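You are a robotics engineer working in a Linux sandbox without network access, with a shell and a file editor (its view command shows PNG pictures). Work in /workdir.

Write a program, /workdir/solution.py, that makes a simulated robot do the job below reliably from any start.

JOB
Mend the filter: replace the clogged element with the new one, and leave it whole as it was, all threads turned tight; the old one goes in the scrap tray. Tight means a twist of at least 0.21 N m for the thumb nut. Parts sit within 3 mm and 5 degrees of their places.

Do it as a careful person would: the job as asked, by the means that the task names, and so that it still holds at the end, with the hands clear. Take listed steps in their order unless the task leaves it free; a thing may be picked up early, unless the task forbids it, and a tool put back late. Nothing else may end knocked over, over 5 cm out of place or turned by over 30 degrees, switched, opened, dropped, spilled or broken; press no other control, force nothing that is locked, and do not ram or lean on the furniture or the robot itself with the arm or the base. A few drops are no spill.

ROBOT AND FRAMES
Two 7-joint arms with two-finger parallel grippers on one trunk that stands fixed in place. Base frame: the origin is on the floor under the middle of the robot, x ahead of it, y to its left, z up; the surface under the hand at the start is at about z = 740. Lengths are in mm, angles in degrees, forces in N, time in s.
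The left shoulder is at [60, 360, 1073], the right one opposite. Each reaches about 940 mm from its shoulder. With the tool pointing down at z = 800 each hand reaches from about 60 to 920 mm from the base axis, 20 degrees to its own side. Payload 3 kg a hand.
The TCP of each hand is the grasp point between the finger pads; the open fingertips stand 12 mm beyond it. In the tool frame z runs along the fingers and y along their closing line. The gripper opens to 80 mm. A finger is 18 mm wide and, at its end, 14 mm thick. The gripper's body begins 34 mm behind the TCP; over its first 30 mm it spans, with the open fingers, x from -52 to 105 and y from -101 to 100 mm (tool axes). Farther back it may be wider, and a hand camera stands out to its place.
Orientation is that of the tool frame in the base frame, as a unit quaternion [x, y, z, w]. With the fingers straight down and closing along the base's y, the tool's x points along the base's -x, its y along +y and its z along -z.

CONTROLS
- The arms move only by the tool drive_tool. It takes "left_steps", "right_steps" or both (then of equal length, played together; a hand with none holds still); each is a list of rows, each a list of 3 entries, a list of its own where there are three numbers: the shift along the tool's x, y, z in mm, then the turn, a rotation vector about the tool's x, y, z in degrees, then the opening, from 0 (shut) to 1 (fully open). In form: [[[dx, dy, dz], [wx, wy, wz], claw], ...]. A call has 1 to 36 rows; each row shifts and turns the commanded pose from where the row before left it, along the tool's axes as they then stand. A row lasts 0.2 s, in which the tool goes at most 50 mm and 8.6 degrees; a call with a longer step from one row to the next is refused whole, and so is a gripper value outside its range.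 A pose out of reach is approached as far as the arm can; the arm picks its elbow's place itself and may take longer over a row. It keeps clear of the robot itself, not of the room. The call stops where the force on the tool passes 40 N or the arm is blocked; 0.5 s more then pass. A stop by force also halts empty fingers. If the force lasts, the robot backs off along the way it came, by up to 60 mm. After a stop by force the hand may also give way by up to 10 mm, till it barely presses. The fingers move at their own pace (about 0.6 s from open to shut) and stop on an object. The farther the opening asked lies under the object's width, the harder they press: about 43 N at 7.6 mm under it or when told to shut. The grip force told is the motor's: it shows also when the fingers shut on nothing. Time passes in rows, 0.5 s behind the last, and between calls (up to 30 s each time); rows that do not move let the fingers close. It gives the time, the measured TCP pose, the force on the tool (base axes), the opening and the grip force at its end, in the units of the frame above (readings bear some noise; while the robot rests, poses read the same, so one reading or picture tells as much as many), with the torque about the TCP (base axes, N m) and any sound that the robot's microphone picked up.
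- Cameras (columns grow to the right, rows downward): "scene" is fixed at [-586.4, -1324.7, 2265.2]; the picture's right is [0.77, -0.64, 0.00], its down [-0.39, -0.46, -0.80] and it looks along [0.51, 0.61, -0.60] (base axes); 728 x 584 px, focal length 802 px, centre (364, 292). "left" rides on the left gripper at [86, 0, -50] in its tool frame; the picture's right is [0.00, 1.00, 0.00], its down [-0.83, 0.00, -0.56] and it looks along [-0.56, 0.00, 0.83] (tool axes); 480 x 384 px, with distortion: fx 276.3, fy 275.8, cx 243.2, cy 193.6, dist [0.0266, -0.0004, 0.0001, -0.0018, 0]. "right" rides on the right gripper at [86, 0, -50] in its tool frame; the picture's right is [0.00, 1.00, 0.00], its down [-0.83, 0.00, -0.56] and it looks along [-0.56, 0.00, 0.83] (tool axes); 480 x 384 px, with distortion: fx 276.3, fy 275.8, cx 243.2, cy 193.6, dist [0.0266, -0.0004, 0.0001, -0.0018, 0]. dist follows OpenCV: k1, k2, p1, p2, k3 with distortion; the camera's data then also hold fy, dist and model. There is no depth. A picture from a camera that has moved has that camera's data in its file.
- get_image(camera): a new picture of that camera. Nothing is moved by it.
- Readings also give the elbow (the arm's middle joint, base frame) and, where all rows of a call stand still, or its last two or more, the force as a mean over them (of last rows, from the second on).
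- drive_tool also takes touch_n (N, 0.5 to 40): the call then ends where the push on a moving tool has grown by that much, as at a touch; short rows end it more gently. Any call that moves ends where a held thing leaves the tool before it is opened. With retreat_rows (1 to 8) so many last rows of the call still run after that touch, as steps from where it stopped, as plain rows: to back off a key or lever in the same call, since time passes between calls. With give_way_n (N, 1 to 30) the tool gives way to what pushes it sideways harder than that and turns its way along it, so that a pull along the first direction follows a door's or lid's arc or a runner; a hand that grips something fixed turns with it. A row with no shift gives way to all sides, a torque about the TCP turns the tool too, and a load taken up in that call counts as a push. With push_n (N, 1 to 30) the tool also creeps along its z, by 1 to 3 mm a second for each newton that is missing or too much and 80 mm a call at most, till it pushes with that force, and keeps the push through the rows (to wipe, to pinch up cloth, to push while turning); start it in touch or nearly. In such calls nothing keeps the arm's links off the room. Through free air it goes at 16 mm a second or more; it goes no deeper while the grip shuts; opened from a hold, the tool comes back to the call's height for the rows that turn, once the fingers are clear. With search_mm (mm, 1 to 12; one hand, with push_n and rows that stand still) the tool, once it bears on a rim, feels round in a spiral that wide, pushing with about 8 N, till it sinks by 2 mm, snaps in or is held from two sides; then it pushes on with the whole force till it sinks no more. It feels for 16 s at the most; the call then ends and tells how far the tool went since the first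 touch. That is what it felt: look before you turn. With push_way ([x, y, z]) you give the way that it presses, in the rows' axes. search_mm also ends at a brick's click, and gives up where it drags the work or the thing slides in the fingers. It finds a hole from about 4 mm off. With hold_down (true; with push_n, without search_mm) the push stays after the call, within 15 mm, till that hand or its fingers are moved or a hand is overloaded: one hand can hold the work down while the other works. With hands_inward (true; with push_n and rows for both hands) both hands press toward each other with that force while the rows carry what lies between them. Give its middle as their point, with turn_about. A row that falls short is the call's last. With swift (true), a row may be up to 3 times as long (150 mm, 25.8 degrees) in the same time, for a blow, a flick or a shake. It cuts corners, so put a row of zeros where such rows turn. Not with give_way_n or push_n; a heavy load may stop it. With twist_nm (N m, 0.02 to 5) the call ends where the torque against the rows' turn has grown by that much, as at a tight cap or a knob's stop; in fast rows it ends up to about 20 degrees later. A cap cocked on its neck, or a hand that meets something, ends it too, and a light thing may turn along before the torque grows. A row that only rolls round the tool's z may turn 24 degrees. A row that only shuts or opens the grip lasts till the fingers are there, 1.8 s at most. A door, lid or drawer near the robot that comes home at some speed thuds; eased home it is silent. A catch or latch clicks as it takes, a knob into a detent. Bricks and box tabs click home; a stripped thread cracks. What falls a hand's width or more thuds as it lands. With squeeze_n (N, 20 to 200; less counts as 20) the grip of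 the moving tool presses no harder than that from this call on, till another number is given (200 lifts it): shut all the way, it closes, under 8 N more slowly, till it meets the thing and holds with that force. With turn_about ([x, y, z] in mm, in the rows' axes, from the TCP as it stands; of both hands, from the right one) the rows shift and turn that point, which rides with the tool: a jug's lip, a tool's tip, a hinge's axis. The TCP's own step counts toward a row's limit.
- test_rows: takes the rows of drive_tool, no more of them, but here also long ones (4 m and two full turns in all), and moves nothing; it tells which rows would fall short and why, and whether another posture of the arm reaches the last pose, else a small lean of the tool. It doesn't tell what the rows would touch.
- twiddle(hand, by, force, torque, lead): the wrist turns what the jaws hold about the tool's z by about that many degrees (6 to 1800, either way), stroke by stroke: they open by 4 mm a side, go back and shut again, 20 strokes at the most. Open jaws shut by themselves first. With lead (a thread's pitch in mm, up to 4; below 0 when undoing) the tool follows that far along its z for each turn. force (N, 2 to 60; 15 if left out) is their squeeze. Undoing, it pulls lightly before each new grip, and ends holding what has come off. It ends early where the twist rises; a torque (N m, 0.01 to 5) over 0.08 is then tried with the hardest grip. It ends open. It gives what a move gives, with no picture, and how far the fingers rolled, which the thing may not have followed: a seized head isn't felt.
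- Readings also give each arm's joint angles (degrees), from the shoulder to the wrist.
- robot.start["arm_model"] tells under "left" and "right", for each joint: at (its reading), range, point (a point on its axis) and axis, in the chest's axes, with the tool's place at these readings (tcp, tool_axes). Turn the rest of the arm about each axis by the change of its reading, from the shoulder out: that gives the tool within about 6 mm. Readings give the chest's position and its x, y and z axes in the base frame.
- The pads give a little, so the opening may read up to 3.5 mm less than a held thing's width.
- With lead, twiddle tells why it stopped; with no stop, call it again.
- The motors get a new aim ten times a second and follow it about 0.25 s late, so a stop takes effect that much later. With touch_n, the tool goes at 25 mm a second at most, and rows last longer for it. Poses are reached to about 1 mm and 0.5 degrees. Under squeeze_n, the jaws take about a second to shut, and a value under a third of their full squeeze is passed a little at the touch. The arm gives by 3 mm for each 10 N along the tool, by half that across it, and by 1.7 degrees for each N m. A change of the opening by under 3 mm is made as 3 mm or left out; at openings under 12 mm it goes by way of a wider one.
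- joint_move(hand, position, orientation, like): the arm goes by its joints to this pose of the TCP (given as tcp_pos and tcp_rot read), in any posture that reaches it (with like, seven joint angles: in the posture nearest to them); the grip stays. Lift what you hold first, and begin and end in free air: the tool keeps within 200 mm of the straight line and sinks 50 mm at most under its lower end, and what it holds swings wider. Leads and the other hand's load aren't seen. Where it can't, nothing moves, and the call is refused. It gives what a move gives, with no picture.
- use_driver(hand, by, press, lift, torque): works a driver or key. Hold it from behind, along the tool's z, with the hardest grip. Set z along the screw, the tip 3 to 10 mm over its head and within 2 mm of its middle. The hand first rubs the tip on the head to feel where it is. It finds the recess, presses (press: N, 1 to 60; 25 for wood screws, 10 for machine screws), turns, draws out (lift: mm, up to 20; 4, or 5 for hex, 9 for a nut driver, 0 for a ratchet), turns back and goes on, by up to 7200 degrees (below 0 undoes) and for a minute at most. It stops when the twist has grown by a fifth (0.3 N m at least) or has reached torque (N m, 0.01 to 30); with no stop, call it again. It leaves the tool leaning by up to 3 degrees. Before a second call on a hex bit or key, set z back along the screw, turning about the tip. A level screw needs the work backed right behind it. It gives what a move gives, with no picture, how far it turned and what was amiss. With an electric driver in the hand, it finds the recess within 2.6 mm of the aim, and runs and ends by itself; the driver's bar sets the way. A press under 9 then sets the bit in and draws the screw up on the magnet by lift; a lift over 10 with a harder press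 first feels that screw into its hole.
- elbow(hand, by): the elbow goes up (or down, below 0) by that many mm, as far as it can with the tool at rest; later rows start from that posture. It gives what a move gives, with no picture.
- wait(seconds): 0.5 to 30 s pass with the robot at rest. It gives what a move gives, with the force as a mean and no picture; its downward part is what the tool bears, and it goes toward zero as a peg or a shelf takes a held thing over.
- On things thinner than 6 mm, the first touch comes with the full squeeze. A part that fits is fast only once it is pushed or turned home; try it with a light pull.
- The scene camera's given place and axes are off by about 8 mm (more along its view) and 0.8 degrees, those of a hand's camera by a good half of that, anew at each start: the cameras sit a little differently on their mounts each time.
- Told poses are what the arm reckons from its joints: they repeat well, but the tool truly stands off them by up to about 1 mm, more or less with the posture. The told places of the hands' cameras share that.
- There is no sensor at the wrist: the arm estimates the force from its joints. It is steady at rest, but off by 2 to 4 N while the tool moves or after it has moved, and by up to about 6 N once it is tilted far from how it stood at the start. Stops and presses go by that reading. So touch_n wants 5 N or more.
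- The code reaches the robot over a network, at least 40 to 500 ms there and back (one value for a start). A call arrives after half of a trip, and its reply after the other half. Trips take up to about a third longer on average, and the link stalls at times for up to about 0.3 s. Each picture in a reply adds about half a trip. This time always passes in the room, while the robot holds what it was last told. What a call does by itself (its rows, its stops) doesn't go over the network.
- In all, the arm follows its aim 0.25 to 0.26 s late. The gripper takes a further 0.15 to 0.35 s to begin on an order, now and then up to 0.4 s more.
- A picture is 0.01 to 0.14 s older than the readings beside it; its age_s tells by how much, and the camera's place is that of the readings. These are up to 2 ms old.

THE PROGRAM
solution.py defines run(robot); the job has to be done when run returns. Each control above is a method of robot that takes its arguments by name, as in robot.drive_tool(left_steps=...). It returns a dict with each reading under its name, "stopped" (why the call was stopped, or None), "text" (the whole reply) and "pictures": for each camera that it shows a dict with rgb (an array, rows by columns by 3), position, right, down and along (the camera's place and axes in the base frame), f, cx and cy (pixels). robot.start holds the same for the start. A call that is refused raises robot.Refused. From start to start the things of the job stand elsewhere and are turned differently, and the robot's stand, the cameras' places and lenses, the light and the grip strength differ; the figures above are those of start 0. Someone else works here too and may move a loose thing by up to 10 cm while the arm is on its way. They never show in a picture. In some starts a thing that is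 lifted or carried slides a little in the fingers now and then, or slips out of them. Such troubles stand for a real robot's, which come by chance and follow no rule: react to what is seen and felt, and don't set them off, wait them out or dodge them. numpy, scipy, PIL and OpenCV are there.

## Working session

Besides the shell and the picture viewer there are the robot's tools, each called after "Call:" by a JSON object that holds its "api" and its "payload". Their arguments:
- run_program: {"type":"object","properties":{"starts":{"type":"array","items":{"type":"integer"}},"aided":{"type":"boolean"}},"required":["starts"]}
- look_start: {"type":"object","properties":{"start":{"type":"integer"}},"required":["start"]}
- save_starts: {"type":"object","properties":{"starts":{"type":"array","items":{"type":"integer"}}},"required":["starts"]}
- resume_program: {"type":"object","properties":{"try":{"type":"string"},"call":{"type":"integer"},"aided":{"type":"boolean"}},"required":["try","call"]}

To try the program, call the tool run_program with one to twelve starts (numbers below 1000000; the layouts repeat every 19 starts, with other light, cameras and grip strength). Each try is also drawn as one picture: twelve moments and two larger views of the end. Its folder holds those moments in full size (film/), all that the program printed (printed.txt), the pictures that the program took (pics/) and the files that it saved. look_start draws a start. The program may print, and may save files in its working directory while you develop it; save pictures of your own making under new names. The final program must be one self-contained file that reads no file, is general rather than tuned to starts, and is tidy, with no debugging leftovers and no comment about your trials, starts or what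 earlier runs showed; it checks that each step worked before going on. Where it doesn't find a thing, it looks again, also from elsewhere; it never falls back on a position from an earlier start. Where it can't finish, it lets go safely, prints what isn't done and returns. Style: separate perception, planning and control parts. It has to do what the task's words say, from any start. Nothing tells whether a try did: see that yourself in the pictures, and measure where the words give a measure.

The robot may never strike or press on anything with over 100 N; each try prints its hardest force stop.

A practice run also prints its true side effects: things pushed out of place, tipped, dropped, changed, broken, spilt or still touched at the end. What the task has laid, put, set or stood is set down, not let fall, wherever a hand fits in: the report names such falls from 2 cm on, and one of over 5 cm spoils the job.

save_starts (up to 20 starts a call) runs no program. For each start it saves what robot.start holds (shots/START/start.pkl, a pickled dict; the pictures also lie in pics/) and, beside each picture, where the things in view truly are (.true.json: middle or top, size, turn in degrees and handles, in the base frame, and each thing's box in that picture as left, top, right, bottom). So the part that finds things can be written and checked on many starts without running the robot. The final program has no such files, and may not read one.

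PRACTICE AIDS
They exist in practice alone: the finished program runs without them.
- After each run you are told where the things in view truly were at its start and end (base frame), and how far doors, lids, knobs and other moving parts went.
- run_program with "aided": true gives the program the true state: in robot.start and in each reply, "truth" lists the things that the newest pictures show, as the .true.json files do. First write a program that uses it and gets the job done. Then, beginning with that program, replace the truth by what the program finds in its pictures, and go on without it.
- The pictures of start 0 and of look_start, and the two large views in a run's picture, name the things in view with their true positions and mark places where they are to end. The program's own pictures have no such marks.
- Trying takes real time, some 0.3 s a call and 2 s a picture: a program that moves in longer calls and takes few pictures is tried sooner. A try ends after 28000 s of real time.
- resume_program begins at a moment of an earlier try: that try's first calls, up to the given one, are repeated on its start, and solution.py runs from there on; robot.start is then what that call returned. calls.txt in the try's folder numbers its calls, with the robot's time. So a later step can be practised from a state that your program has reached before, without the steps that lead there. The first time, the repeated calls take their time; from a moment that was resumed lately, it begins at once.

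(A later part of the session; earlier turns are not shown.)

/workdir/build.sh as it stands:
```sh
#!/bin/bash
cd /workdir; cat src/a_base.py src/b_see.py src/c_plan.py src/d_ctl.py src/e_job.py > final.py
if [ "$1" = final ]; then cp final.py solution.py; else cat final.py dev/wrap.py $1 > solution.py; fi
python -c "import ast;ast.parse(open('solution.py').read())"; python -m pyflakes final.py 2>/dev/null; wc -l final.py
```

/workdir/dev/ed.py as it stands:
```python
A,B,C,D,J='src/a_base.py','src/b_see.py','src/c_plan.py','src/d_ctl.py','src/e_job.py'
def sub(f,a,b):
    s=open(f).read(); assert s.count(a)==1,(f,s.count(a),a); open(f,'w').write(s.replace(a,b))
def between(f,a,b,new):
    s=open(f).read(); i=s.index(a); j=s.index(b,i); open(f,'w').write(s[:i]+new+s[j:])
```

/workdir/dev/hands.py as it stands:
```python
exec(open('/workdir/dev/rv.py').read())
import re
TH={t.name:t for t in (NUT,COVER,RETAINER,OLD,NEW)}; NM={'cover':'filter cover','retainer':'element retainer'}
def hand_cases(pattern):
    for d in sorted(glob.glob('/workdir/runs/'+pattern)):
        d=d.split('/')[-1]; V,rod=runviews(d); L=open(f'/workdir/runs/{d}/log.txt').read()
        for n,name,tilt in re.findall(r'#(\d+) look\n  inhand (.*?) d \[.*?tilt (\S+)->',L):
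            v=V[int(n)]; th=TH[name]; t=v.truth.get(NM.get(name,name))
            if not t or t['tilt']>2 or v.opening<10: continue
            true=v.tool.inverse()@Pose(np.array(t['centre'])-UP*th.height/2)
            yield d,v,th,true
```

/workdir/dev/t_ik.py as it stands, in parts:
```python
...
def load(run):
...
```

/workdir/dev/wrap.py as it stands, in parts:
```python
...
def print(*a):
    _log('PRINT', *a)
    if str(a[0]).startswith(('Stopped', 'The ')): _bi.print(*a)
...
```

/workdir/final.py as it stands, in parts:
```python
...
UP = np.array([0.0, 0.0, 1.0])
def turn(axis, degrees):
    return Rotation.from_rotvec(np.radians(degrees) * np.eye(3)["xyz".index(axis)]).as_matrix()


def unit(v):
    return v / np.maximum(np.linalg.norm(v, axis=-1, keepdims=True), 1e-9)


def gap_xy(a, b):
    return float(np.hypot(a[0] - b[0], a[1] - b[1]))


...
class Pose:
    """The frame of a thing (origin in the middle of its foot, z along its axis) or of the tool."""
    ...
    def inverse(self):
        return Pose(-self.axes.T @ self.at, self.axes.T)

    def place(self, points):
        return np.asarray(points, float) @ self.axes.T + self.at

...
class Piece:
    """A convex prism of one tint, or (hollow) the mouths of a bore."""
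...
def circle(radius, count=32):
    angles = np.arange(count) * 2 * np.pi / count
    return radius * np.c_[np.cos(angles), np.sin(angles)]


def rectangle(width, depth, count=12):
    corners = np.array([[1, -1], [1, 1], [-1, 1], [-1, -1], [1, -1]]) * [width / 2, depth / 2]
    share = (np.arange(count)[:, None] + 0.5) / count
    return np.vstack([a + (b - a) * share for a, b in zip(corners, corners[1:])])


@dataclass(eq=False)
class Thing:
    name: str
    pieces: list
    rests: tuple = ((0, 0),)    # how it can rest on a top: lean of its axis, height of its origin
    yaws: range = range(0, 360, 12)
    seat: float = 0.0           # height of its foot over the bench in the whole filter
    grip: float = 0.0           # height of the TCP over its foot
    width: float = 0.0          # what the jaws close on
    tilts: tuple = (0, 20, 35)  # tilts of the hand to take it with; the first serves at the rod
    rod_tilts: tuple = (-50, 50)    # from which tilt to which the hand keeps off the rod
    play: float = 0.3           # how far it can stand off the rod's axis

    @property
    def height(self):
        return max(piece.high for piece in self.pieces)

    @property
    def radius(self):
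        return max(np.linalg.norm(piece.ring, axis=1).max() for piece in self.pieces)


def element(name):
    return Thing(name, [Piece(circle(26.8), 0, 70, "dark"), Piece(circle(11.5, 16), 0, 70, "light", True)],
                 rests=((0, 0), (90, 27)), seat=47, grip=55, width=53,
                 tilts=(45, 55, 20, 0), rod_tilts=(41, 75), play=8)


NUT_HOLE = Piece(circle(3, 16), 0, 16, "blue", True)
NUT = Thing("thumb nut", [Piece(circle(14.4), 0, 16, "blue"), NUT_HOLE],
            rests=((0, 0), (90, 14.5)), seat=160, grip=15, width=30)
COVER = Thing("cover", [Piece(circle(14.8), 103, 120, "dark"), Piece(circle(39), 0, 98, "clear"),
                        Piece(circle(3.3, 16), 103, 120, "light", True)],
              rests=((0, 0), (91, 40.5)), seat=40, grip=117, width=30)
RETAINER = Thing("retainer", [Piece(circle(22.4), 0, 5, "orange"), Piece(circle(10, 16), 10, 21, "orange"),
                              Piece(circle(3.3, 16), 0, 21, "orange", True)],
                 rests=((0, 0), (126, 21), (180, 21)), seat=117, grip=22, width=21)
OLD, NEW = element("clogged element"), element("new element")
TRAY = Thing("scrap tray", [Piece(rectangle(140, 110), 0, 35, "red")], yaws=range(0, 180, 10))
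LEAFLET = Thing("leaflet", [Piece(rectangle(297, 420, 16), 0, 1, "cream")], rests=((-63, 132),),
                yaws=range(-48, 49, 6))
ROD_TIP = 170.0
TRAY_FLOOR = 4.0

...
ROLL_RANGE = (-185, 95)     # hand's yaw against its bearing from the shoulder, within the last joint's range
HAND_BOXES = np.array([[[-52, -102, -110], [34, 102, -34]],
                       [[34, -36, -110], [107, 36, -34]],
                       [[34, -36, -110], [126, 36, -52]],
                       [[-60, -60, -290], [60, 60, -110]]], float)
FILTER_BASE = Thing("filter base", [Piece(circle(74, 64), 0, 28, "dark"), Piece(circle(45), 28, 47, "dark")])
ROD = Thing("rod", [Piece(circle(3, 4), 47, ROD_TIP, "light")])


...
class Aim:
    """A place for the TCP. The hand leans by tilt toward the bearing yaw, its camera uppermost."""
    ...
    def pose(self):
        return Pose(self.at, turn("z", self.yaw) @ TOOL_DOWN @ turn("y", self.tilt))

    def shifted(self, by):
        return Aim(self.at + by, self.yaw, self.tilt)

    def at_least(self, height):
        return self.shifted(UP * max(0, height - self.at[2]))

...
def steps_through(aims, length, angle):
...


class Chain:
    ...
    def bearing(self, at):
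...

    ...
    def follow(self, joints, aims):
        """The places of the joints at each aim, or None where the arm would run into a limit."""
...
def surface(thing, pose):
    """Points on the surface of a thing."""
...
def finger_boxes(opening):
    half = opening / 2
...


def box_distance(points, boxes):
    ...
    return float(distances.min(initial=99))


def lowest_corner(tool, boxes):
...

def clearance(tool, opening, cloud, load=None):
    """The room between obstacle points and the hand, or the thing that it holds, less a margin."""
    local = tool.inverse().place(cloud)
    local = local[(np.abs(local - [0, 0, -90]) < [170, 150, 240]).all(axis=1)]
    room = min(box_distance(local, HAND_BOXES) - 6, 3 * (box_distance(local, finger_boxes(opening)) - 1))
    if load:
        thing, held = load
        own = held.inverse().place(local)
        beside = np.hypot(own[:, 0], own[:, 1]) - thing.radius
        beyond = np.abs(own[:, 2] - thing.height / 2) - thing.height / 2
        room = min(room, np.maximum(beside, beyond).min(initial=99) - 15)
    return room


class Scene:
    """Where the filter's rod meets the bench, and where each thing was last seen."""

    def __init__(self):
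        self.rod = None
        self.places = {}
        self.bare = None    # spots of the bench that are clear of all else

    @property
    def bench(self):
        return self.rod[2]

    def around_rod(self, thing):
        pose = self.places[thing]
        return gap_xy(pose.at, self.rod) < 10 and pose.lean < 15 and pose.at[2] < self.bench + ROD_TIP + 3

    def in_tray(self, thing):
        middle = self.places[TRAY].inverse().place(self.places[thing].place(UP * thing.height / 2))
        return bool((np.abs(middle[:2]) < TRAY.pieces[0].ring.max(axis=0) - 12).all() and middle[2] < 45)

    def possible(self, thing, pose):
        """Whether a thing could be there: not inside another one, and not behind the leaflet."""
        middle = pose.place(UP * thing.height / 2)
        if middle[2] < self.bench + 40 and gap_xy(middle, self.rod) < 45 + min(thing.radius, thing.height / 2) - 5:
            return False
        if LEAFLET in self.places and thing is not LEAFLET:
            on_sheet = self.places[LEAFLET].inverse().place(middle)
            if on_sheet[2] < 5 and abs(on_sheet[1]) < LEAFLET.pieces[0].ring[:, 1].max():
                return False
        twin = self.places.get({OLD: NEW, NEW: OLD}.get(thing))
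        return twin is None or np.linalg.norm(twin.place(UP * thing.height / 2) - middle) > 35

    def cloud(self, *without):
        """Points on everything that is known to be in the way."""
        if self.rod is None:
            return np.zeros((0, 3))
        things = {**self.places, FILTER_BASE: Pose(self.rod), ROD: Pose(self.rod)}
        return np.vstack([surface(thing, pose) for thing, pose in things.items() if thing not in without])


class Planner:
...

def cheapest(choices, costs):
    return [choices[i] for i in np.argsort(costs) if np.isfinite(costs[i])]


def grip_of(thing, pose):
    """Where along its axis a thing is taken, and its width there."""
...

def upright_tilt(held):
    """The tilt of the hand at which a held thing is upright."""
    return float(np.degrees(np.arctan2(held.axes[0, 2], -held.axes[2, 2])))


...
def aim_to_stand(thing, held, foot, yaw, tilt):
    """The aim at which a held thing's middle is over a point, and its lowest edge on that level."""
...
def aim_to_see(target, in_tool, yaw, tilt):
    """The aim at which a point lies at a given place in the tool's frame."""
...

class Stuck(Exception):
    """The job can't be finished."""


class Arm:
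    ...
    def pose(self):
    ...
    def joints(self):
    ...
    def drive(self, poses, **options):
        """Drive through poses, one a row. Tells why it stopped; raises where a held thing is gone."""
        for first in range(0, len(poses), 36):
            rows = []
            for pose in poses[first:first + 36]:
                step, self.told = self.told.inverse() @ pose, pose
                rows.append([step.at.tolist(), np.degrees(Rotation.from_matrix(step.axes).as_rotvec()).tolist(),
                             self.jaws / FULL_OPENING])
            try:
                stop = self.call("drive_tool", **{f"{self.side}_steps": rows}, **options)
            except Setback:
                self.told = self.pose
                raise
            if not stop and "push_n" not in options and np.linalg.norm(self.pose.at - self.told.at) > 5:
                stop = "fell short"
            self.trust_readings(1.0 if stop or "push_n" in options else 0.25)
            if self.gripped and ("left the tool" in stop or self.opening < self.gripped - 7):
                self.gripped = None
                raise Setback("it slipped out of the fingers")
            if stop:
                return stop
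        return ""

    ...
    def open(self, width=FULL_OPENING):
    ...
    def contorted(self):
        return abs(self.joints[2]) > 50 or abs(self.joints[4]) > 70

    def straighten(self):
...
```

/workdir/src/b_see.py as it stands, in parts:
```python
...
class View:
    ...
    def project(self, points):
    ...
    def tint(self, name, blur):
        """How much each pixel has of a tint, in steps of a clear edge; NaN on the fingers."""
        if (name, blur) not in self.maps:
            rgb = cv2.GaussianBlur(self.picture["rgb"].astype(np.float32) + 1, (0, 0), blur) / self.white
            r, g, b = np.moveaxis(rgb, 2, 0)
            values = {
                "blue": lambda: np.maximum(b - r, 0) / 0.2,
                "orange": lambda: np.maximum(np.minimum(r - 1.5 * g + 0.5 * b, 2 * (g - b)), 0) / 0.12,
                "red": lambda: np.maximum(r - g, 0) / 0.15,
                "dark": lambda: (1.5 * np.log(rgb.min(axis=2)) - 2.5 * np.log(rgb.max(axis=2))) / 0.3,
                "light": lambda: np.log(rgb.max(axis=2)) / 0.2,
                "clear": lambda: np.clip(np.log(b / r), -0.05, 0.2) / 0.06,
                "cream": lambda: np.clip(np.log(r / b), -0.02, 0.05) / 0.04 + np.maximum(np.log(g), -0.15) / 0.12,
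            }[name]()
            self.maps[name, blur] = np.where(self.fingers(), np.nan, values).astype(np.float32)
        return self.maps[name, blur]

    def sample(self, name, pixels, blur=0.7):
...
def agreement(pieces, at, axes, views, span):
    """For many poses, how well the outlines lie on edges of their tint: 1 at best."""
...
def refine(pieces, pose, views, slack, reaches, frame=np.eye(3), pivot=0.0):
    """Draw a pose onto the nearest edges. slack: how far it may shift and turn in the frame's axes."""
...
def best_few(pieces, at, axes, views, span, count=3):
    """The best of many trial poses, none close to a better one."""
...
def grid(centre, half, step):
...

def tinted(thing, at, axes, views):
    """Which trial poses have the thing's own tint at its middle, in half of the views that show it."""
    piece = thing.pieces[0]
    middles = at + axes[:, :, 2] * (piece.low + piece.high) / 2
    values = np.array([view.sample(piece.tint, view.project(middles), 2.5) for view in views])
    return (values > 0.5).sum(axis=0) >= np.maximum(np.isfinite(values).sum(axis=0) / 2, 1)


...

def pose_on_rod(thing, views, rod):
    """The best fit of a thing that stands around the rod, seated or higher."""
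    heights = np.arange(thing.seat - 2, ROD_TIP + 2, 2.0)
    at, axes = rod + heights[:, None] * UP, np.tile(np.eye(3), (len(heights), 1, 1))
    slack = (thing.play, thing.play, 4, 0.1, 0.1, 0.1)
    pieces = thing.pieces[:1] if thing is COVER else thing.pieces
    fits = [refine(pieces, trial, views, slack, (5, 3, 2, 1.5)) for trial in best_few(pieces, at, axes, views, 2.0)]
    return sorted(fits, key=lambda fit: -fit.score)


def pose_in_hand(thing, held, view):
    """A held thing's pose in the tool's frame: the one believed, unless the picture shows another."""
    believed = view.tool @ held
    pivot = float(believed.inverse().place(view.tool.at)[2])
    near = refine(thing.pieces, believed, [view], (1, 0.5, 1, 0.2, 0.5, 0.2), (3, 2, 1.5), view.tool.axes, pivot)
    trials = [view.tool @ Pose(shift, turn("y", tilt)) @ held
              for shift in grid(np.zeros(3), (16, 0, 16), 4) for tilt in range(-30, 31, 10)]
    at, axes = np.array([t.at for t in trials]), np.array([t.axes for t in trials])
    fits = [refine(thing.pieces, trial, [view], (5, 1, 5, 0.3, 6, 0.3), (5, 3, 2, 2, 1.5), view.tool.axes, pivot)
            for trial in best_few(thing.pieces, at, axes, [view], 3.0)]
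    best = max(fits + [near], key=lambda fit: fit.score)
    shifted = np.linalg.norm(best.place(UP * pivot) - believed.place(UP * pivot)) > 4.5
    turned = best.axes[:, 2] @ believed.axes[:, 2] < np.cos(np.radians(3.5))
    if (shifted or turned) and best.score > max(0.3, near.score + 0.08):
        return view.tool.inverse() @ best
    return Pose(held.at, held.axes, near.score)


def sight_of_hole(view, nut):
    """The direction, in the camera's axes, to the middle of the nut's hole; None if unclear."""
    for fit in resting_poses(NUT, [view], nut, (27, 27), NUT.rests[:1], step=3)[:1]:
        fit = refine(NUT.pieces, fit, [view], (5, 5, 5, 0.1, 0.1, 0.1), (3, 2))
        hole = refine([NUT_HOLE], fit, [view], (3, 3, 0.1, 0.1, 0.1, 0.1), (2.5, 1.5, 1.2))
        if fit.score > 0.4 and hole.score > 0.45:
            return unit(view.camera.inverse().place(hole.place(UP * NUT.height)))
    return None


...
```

```bash
cd /workdir && cp -r src src_015 && cat > /tmp/e.py <<'E'
exec(open('dev/ed.py').read())
between(A,'@dataclass(eq=False)\nclass Thing','ROD_TIP = 170.0','''@dataclass(eq=False)
class Thing:
    name: str
    pieces: list
    side_look: list = None      # the pieces that show when it lies, if they are others
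    rests: tuple = ((0, 0),)    # how it can rest on a top: lean of its axis, height of its origin
    yaws: range = range(0, 360, 12)
    seat: float = 0.0           # height of its foot over the bench in the whole filter
    grip: float = 0.0           # height of the TCP over its foot
    width: float = 0.0          # what the jaws close on
    tilts: tuple = (0, 20, 35, -20)     # tilts of the hand to take it with; the first serves at the rod
    rod_tilts: tuple = (-40, 40)        # from which tilt to which the hand may put it on the rod
    play: float = 0.3           # how far it can stand off the rod's axis

    @property
    def height(self):
        return max(piece.high for piece in self.pieces)

    @property
    def radius(self):
        return max(np.linalg.norm(piece.ring, axis=1).max() for piece in self.pieces)

    def look(self, lean):
        return self.side_look if self.side_look and 50 < lean < 130 else self.pieces

    def middle(self, pose):
        return pose.place(UP * self.height / 2)


def element(name, side_look=None):
    return Thing(name, [Piece(circle(26.8), 0, 70, "dark"), Piece(circle(11.5, 16), 0, 70, "light", True)],
                 side_look, rests=((0, 0), (90, 27)), yaws=range(0, 180, 12), seat=47, grip=55, width=53,
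                 tilts=(45, 55, 20, 0, -20), rod_tilts=(41, 60), play=8)


NUT_HOLE = Piece(circle(3, 16), 0, 16, "blue", True)
KNOB = Piece(circle(14.8), 103, 120, "dark")
NUT = Thing("thumb nut", [Piece(circle(14.4), 0, 16, "blue"), NUT_HOLE],
            rests=((0, 0), (90, 13)), seat=160, grip=15, width=30, rod_tilts=(-25, 25))
COVER = Thing("cover", [KNOB, Piece(circle(39), 0, 98, "clear"), Piece(circle(3.3, 16), 103, 120, "light", True)],
              [KNOB, Piece(circle(39), 7, 99, "clear"), Piece(circle(40.5), 0, 7, "dark")],
              rests=((0, 0), (91, 40.5)), seat=40, grip=117, width=30)
RETAINER = Thing("retainer", [Piece(circle(22.4), 0, 5, "orange"), Piece(circle(10, 16), 10, 21, "orange"),
                              Piece(circle(3.3, 16), 0, 21, "orange", True)],
                 rests=((0, 0), (126, 21), (180, 21)), seat=117, grip=22, width=21)
OLD = element("clogged element")
NEW = element("new element", [Piece(circle(27), 0, 5, "dark"), Piece(circle(27), 65, 70, "dark"),
                              Piece(circle(25.5), 5, 65, "light")])
TRAY = Thing("scrap tray", [Piece(rectangle(140, 110), 0, 35, "red")], yaws=range(0, 180, 10))
LEAFLET = Thing("leaflet", [Piece(rectangle(297, 420, 16), 0, 1, "cream")], rests=((-63, 132),),
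                yaws=range(-48, 49, 6))
FILTER_BASE = Thing("filter base", [Piece(rectangle(17, 138), 14, 31, "brass"), Piece(rectangle(144, 26), 0, 6, "dark"),
                                    Piece(rectangle(100, 100), 0, 6, "dark"), Piece(circle(43), 0, 40, "dark"),
                                    Piece(circle(36), 40, 47, "dark")], yaws=range(0, 180, 2))
''')
sub(A,'TRAY_FLOOR = 4.0','ROD = Thing("rod", [Piece(circle(3, 4), 47, ROD_TIP, "light"), Piece(circle(11, 8), 47, 56, "dark")])\nTRAY_FLOOR = 4.0')
sub(B,'''                "red": lambda''','''                "brass": lambda: np.maximum(np.log(g / b) - 0.2, 0) / 0.2,
                "red": lambda''')
between(B,'def tinted(','def pose_on_rod(','''def probe(piece, axes):
    """From the foot to a point that shows from above and has the piece's tint, for many poses."""
    axis = axes[..., 2]
    return axis * (piece.low + piece.high) / 2 + (UP - axis * axis[..., 2:]) * piece.ring.max()


def tinted(piece, points, views, least=1):
    """Which points have a piece's tint in most of the views that show them."""
    values = np.array([view.sample(piece.tint, view.project(points), 2.5) for view in views])
    return (values > 0.5).sum(axis=0) >= np.maximum(np.isfinite(values).sum(axis=0) / 2, least)


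def best_first(fits):
    return sorted(fits, key=lambda fit: -fit.score)


def resting_poses(thing, views, centre, half, rests=None, step=5.0):
    """Fits of a thing that rests on the level of centre, within half of it; best first."""
    spots, fits = grid(centre, (*half, 0), step), []
    for lean, height in rests or thing.rests:
        pieces, round_about = thing.look(lean), lean % 180 == 0 and thing is not TRAY
        turns = np.array([turn("z", yaw) @ turn("y", lean) for yaw in ([0] if round_about else thing.yaws)])
        axes = np.repeat(turns, len(spots), axis=0)
        shown = probe(pieces[0], axes)
        at = np.tile(spots, (len(turns), 1)) + UP * height - shown * [1, 1, 0]
        keep = slice(None) if thing is LEAFLET else tinted(pieces[0], at + shown, views)
        slack = (30, 30, 0.1, 0.1, 0.1, 20) if lean % 180 == 0 else (30, 30, 0.3, 1, 1, 20)
        fits += [refine(pieces, trial, views, slack, np.geomspace(1.5 * step, 0.3 * step, 5), pivot=thing.height / 2)
                 for trial in best_few(pieces, at[keep], axes[keep], views, 0.8 * step)]
    return best_first(fits)


def spatial_poses(thing, views, centre, half, leans=range(0, 181, 20), step=6.0):
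    """Fits of a thing anywhere in a box, from two views or more; best first."""
    spots, trials = grid(centre, half, step), []
    spots = spots[tinted(thing.pieces[0], spots, views, 2)]
    for lean in leans:
        pieces = thing.look(lean)
        turns = np.array([turn("z", yaw) @ turn("y", lean)
                          for yaw in np.arange(0, 360, 22 / max(np.sin(np.radians(lean)), 0.05))])
        axes = np.repeat(turns, len(spots), axis=0)
        at = np.tile(spots, (len(turns), 1)) - probe(pieces[0], axes)
        keep = np.random.default_rng(0).permutation(len(at))[:20000 // len(leans)]
        trials += best_few(pieces, at[keep], axes[keep], views, step, count=6)
    slack = (30, 30, 30) + (30 if any(leans) else 0.1,) * 3
    return best_first(refine(thing.look(trial.lean), trial, views, slack, np.geomspace(2 * step, 1.5, 7),
                             pivot=thing.height / 2) for trial in best_first(trials)[:8])


def pose_near(thing, pose, views):
    """The fit of a thing that is within a few mm of a pose."""
    slack = (8, 8, 0.1, 0.1, 0.1, 5) if pose.lean < 1 else (8, 8, 1, 2, 2, 10)
    return refine(thing.look(pose.lean), pose, views, slack, (8, 5, 3, 2, 1.5), pivot=thing.height / 2)


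def pose_of_base(views, rod):
    axes = np.array([turn("z", yaw) for yaw in FILTER_BASE.yaws])
    scores = agreement(FILTER_BASE.pieces[:3], np.tile(rod, (len(axes), 1)), axes, views, 3.0)
    return Pose(rod, axes[scores.argmax()], scores.max())


''')
sub(B,'''for trial in best_few(pieces, at, axes, views, 2.0)]
    return sorted(fits, key=lambda fit: -fit.score)''','''for trial in best_few(pieces, at, axes, views, 2.0)]
    return best_first(fits)''')
between(B,'def pose_in_hand(','def sight_of_hole(','''def pose_in_hand(thing, held, view):
    """A held thing's pose in the tool's frame: the one believed, unless it is seen to have slid down."""
    believed = view.tool @ held
    pieces, slack = thing.look(believed.lean), (0.5, 0.5, 0.5, 0.1, 0.1, 0.1)
    slides = [way * length for length in np.arange(0, 30, 1.5) for way in (-UP, view.tool.axes[:, 2])]
    scores = np.array([refine(pieces, Pose(believed.at + slide, believed.axes), [view], slack, (1.5,)).score
                       for slide in slides])
    best = int(scores.argmax())
    slid = scores[best] > max(0.3, scores[:4].max() + 0.08)
    return view.tool.inverse() @ Pose(believed.at + slides[best] * slid, believed.axes, scores[best * slid])


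''')
sub(C,'''FILTER_BASE = Thing("filter base", [Piece(circle(74, 64), 0, 28, "dark"), Piece(circle(45), 28, 47, "dark")])
ROD = Thing("rod", [Piece(circle(3, 4), 47, ROD_TIP, "light")])
''','''CAMERA = np.array([86.0, 0.0, -50.0])
''')
E
python /tmp/e.py && ./build.sh && cat > dev/t_hand.py <<'E'
exec(open('dev/hands.py').read())
import collections
R=collections.defaultdict(list); rng=np.random.default_rng(0)
for d,v,th,true in hand_cases('01[45]_*'):
    P=v.tool@true; nominal=v.tool.inverse()@Pose(np.array([*v.tool.at[:2],P.at[2]]))
    for s in (0,6,14):
        h=v.tool.inverse()@Pose((v.tool@nominal).at+UP*s)
        r=v.tool@pose_in_hand(th,h,v); e=r.at-(v.tool@nominal).at
        R[th.name,s].append((np.linalg.norm(e),r.score))
        if s==0 and np.linalg.norm(e)>2.5: print(d,v.n,th.name,e,r.score)
for k,a in sorted(R.items()): a=np.array(a); print(k,len(a),'err',np.percentile(a[:,0],[50,90,100]),'score %.2f %.2f'%(a[:,1].min(),np.median(a[:,1])))
E
time python dev/t_hand.py
```

```text
1301 final.py
015_start0 102 new element [-0.  -0.  -4.5] 0.8352880589478587
015_start2 94 new element [ 0.7  1.4 -4.2] 0.39441519295223215
015_start5 80 clogged element [ 3.   1.1 -3.2] 0.9268737315146613
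('clogged element', 0) 14 err [0.  0.  4.5] score 0.26 0.76
('clogged element', 6) 14 err [4.3 4.6 6. ] score 0.43 0.81
('clogged element', 14) 14 err [ 3.2 14.  14. ] score 0.27 0.80
('cover', 0) 22 err [0. 0. 0.] score 0.43 0.57
('cover', 6) 22 err [1.5 1.5 3. ] score 0.47 0.58
('cover', 14) 22 err [1. 2. 2.] score 0.48 0.59
('new element', 0) 14 err [0.  3.2 4.5] score 0.37 0.64
('new element', 6) 14 err [3. 6. 6.] score 0.33 0.70
('new element', 14) 14 err [ 2.5  5.5 14. ] score 0.30 0.69
('retainer', 0) 24 err [0. 0. 0.] score 0.35 0.63
('retainer', 6) 24 err [0.  1.5 1.5] score 0.49 0.66
('retainer', 14) 24 err [0.5 1.7 2. ] score 0.49 0.66
('thumb nut', 0) 21 err [0. 0. 0.] score 0.25 0.49
('thumb nut', 6) 21 err [0.  1.5 1.5] score 0.37 0.51
('thumb nut', 14) 21 err [0.5 1.  2. ] score 0.39 0.51
real	0m27.604s
user	0m27.642s
sys	0m0.120s
```

```bash
cd /workdir && cat > /tmp/e.py <<'E'
exec(open('dev/ed.py').read())
between(C,'class Scene:','def cheapest(','''class Scene:
    """Where the filter's rod meets the bench, and where each thing was last seen."""

    def __init__(self):
        self.rod = None
        self.places = {}
        self.bare = None    # spots of the bench that are clear of all else

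    @property
    def bench(self):
        return self.rod[2]

    def around_rod(self, thing):
        pose = self.places[thing]
        return gap_xy(pose.at, self.rod) < 10 and pose.lean < 15 and pose.at[2] < self.bench + ROD_TIP + 3

    @property
    def stacked(self):
        """The parts on the rod, the uppermost first."""
        return [thing for thing in PARTS if thing in self.places and self.around_rod(thing)]

    @property
    def loose(self):
        return [thing for thing in PARTS if thing in self.places and not self.around_rod(thing)]

    def in_tray(self, thing):
        middle = self.places[TRAY].inverse().place(thing.middle(self.places[thing]))
        return bool((np.abs(middle[:2]) < TRAY.pieces[0].ring.max(axis=0) - 12).all() and middle[2] < 45)

    def possible(self, thing, pose):
        """Whether a thing could be there: not inside another one, and not behind the leaflet."""
        middle = thing.middle(pose)
        if middle[2] < self.bench + 40 and gap_xy(middle, self.rod) < 38 + min(thing.radius, thing.height / 2):
            return False
        if LEAFLET in self.places and thing is not LEAFLET:
            on_sheet = self.places[LEAFLET].inverse().place(middle)
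            if on_sheet[2] < 5 and abs(on_sheet[1]) < LEAFLET.pieces[0].ring[:, 1].max():
                return False
        twin = self.places.get({OLD: NEW, NEW: OLD}.get(thing))
        return twin is None or np.linalg.norm(thing.middle(twin) - middle) > 35

    def cloud(self, *without):
        """Points on everything that is known to be in the way."""
        return np.vstack([surface(thing, pose) for thing, pose in self.places.items() if thing not in without]
                         + [np.zeros((0, 3))])


@dataclass
class Grasp:
    """Ways to take a thing that differ only in the hand's yaw."""
    pose: Pose
    aims: list
    width: float

    @property
    def standing_tilt(self):
        return upright_tilt(self.aims[0].pose.inverse() @ self.pose)


class Planner:
    """Chooses poses of the hand and routes to them."""

    def __init__(self, chain, scene):
        self.chain, self.scene = chain, scene

    def yaws(self, at, only=None, rolls=ROLL_RANGE):
        low, high = self.chain.bearing(at) + np.array(rolls)
        if only is None:
            return np.arange(low, high + 1, 14)
        return [yaw for yaw in only + 360 * np.arange(-2, 3) if low - 8 <= yaw <= high + 8]

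    def over_bench(self, aim, opening, load=None):
        """The height over the bench of the hand, less a margin, or of what it holds."""
        if self.scene.rod is None:
            return np.inf
        tool = aim.pose
        heights = [lowest_corner(tool, HAND_BOXES) - 5, lowest_corner(tool, finger_boxes(opening)) - 1]
        if load:
            heights.append(lowest_edge(load[0], tool @ load[1]))
        return min(heights) - self.scene.bench

    def room(self, aim, opening, cloud):
        """The least clearance of the hand on its way straight down to an aim."""
        if self.over_bench(aim, opening) < 0:
            return -99
        return min(clearance(aim.shifted(UP * rise).pose, opening, cloud) for rise in (0, 15, 40, 90))

    def cost(self, aim, opening, cloud, yaw):
        """Low for an aim that is roomy, well within reach and near the present yaw."""
        stretch = self.chain.stretch(aim)
        room = self.room(aim, opening, cloud) if stretch < 0.985 else -99
        roll = aim.yaw - self.chain.bearing(aim.at)
        cost = 0.1 * abs(aim.yaw - yaw) + 0.05 * abs(roll - np.mean(ROLL_RANGE)) + 400 * max(stretch - 0.92, 0)
        return cost - 2 * min(room, 12) if room > -3 else np.inf

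    def ranked(self, aims, opening, cloud, yaw):
        return cheapest(aims, [self.cost(aim, opening, cloud, yaw) for aim in aims])

    def viewpoints(self, target, distance, roll, used):
        """Aims that show a point, best first: near a roll, unhidden, and away from the yaws used."""
        cloud = self.scene.cloud() - target
        cloud = cloud[cloud[:, 2] > 15]
        aims, costs = [], []
        for far in (distance, distance + 80):
            for yaw in self.yaws(target):
                aims.append(aim_to_see(target, CAMERA + far * np.array([-0.47, 0, 0.88]), yaw, 0))
                sight = unit(aims[-1].pose.place(CAMERA) - target)
                free = np.linalg.norm(np.cross(cloud, sight), axis=1).min(initial=99)
                sameness = sum(max(80 - abs((yaw - other + 180) % 360 - 180), 0) for other in used)
                costs.append(far + 4 * max(45 - free, 0) + 3 * sameness
                             + 0.5 * abs(yaw - self.chain.bearing(target) - roll))
        return cheapest(aims, costs)

    def crossings(self, start, goal):
        """Ways between two aims: straight, with the hand upright between them, and drawn in."""
        yield [start, goal]
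        if abs(start.tilt) + abs(goal.tilt) > 10:
            yield [start, Aim(start.at, start.yaw), Aim(goal.at, goal.yaw), goal]
        inward = [aim.shifted(unit((self.chain.points[0] - aim.at) * [1, 1, 0]) * 130) for aim in (start, goal)]
        yield [start, *inward, goal]

    def route(self, start, joints, goal, opening, load=None, then=None):
        """The lowest clear way to a goal (and on down to then) that the arm can follow, or None."""
        if self.chain.stretch(goal) > 0.99:
            return None
        cloud = self.scene.cloud()
        lowest = min(start.at[2], goal.at[2])
        for crossing in self.crossings(start, goal):
            for level in np.arange(lowest, max(start.at[2], goal.at[2], lowest + 300) + 1, 25):
                across = [aim.at_least(level) for aim in crossing]
                if all(self.over_bench(aim, opening, load) > 15 and clearance(aim.pose, opening, cloud, load) > 4
                       for aim in steps_through(across, 20, 10)):
                    way = [start, *across, goal]
                    places = self.chain.follow(joints, steps_through(way + ([then] if then else []), 60, 15))
                    if places and self.forearm_clear(places, cloud):
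                        return way[1:]
                    break
        return None

    def forearm_clear(self, places, cloud):
        if self.scene.rod is None:
            return True
        shares = np.array([0, 0.2, 0.4, 0.7])[:, None]
        forearm = np.vstack([points[4] + (points[3] - points[4]) * shares for points in places])
        lowest = forearm[:, 2].min()
        gaps = np.linalg.norm(forearm[:, None] - cloud[cloud[:, 2] > lowest - 80], axis=-1)
        return lowest > self.scene.bench + 90 and gaps.min(initial=99) > 80

    def grasps(self, thing, pose, on_rod=False):
        """The grasps of a thing, the handiest first."""
        if pose.lean > 6 and not on_rod:
            return self.grasps_across(thing, pose)
        point = pose.place(UP * thing.grip)
        return [Grasp(pose, [tips_above(Aim(point, yaw, tilt), point[2] - 12) for yaw in self.yaws(point)], thing.width)
                for tilt in (thing.tilts[:1] if on_rod else thing.tilts)]

    def grasps_across(self, thing, pose):
        """A thing that lies is taken across its axis, so that tilting the hand stands it up."""
        reversed_too = [pose @ Pose(UP * thing.height, turn("y", 180))] if thing in (OLD, NEW) and pose.lean > 60 else []
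        grasps = []
        for seen in [pose] + reversed_too:
            grip, width = grip_of(thing, seen)
            point, skin = seen.place(UP * grip), surface(thing, seen)
            heading = np.degrees(np.arctan2(seen.axes[1, 2], seen.axes[0, 2]))
            for way in [None] if seen.lean > 174 else [heading, heading + 180]:
                for tilt in range(-35, 66, 5):
                    aims = [tips_above(palm_clear(Aim(point, yaw, tilt), skin), self.scene.bench + 2)
                            for yaw in self.yaws(point, way)]
                    grasps += [Grasp(seen, aims, width)] if aims else []
        return sorted(grasps, key=lambda grasp: abs(grasp.aims[0].tilt if thing is OLD else grasp.standing_tilt))

    def grasp_cost(self, thing, pose, cloud, tilt=180):
        """The cost of the best grasp after which the hand stands the thing up within a tilt."""
        if pose.lean > 6:
            cloud = np.vstack([cloud, surface(thing, pose)])
        return min((self.cost(aim, grasp.width + 12, cloud, aim.yaw) for grasp in self.grasps(thing, pose)
                    for aim in grasp.aims if abs(grasp.standing_tilt) <= tilt), default=np.inf)

    def in_the_way(self, thing):
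        """The fewest other parts that have to be moved before the hand gets at a thing."""
        scene = self.scene
        loose, stacked = ([other for other in parts if other is not thing] for parts in (scene.loose, scene.stacked))
        loose.sort(key=lambda other: gap_xy(scene.places[other].at, scene.places[thing].at))
        choices = [[other] for other in loose] + [loose[:2], loose] + [stacked[:n + 1] for n in range(len(stacked))]
        costs = [self.grasp_cost(thing, scene.places[thing], scene.cloud(thing, *others)) for others in [[]] + choices]
        return next((others for others, cost in zip(choices, costs[1:]) if cost < costs[0] - 5), [])

    def deliveries(self, thing, held, foot, tilt, rolls=ROLL_RANGE):
        return [aim_to_stand(thing, held, foot, yaw, tilt) for yaw in self.yaws(foot, rolls=rolls)]

    def parking(self, thing):
        """Bare spots of the bench and their costs: low where near the filter and far from other things."""
        scene, spots = self.scene, self.scene.bare
        reach = np.linalg.norm(spots[:, :2] - self.chain.points[0, :2], axis=1)
        costs = np.linalg.norm(spots - scene.rod, axis=1) + np.maximum(400 - reach, 0) + 2 * np.maximum(reach - 680, 0)
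        for other, pose in scene.places.items():
            gaps = np.linalg.norm(spots[:, None, :2] - surface(other, pose)[:, :2], axis=-1).min(axis=1) - thing.radius
            lies = other in PARTS and pose.lean > 6
            wanted = 120 if lies else 90 if other is LEAFLET or {thing, other} == {COVER, NEW} else 55
            costs += np.where(gaps < 25, np.inf, 3 * np.maximum(wanted - gaps, 0))
        return [(spots[i], costs[i] / 5) for i in cheapest(range(len(spots)), costs)]

    def set_downs(self, thing, held, yaw):
        """Aims and spots to set a held thing down: upright, else leaning so little that it rights itself.

        Failing that, a tall thing is laid down so that the next grasp can stand it up."""
        spots, cloud, tilt = self.parking(thing), self.scene.cloud(), upright_tilt(held)
        tall = thing.height > 2 * thing.radius
        for lean in (0, 10, 20, 90) if tall else range(0, 181, 5):
            for some in (spots[:12:3], spots[12:60:8], spots[60:180:15]):
                choices = [(aim, spot, cost + self.cost(aim, grip_of(thing, aim.pose @ held)[1] + 14, cloud, yaw))
                           for spot, cost in some
                           for aim in self.deliveries(thing, held, spot, tilt - np.copysign(lean, tilt))]
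                choices = cheapest(choices, [cost for *_, cost in choices])
                if tall and lean == 90:
                    choices = self.best_lays(thing, held, choices, cloud)
                yield from ((aim, spot) for aim, spot, _ in choices[:12])

    def best_lays(self, thing, held, choices, cloud):
        costs = []
        for aim, _, cost in choices:
            lying = aim.pose @ held
            gaps = np.linalg.norm(cloud[:, :2] - thing.middle(lying)[:2], axis=1)
            roomy = gaps.min() > np.hypot(thing.height / 2, thing.radius) + 15
            costs.append(cost + self.grasp_cost(thing, lying, cloud, 50) if roomy else np.inf)
        return cheapest(choices, costs)


''')
sub(C,'''def upright_tilt(held):''','''def tips_above(aim, floor):
    return aim.shifted(UP * max(0, floor - lowest_corner(aim.pose, finger_boxes(0))))


def palm_clear(aim, skin):
    """An aim drawn back along the tool, by 8 mm at most, till the hand's body is clear of some points."""
    room = box_distance(aim.pose.inverse().place(skin), HAND_BOXES)
    return aim.shifted(-aim.pose.axes[:, 2] * np.clip(7 - room, 0, 8))


def upright_tilt(held):''')
sub(C,'''    middle = pose.place(UP * thing.height / 2)
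    return Aim(foot - [middle[0], middle[1], surface(thing, pose)[:, 2].min()], yaw, tilt)''','''    return Aim(foot - [*thing.middle(pose)[:2], lowest_edge(thing, pose)], yaw, tilt)''')
sub(C,'''def clearance(tool''','''def lowest_edge(thing, pose):
    up = pose.axes[2]
    return pose.at[2] + min((piece.ring @ up[:2]).min() + min(piece.low * up[2], piece.high * up[2])
                            for piece in thing.pieces)


def clearance(tool''')
sub(A,'TRAY = Thing(','PARTS = (NUT, COVER, RETAINER, OLD, NEW)\nTRAY = Thing(')
sub(D,'self.told.at) > 5:','self.told.at) > 10:')
sub(D,'''        return abs(self.joints[2]) > 50 or abs(self.joints[4]) > 70
''','''        return abs(self.joints[2]) > 35 or abs(self.joints[4]) > 70
''')
sub(D,'''class Stuck(Exception):''','''class Blocked(Exception):
    """A part can't be taken before others are moved; its arguments: the part and those others."""


class Stuck(Exception):''')
E
python /tmp/e.py; grep -n "STACK" src/*.py
```

```text
src/e_job.py:4:STACK = (OLD, NEW, RETAINER, COVER, NUT)
src/e_job.py:97:        self.scene.places = {thing: Pose(self.scene.rod + UP * thing.seat) for thing in STACK if thing is not NEW}
src/e_job.py:236:        stacked = [thing for thing in STACK if thing in self.scene.places and self.scene.around_rod(thing)]
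```

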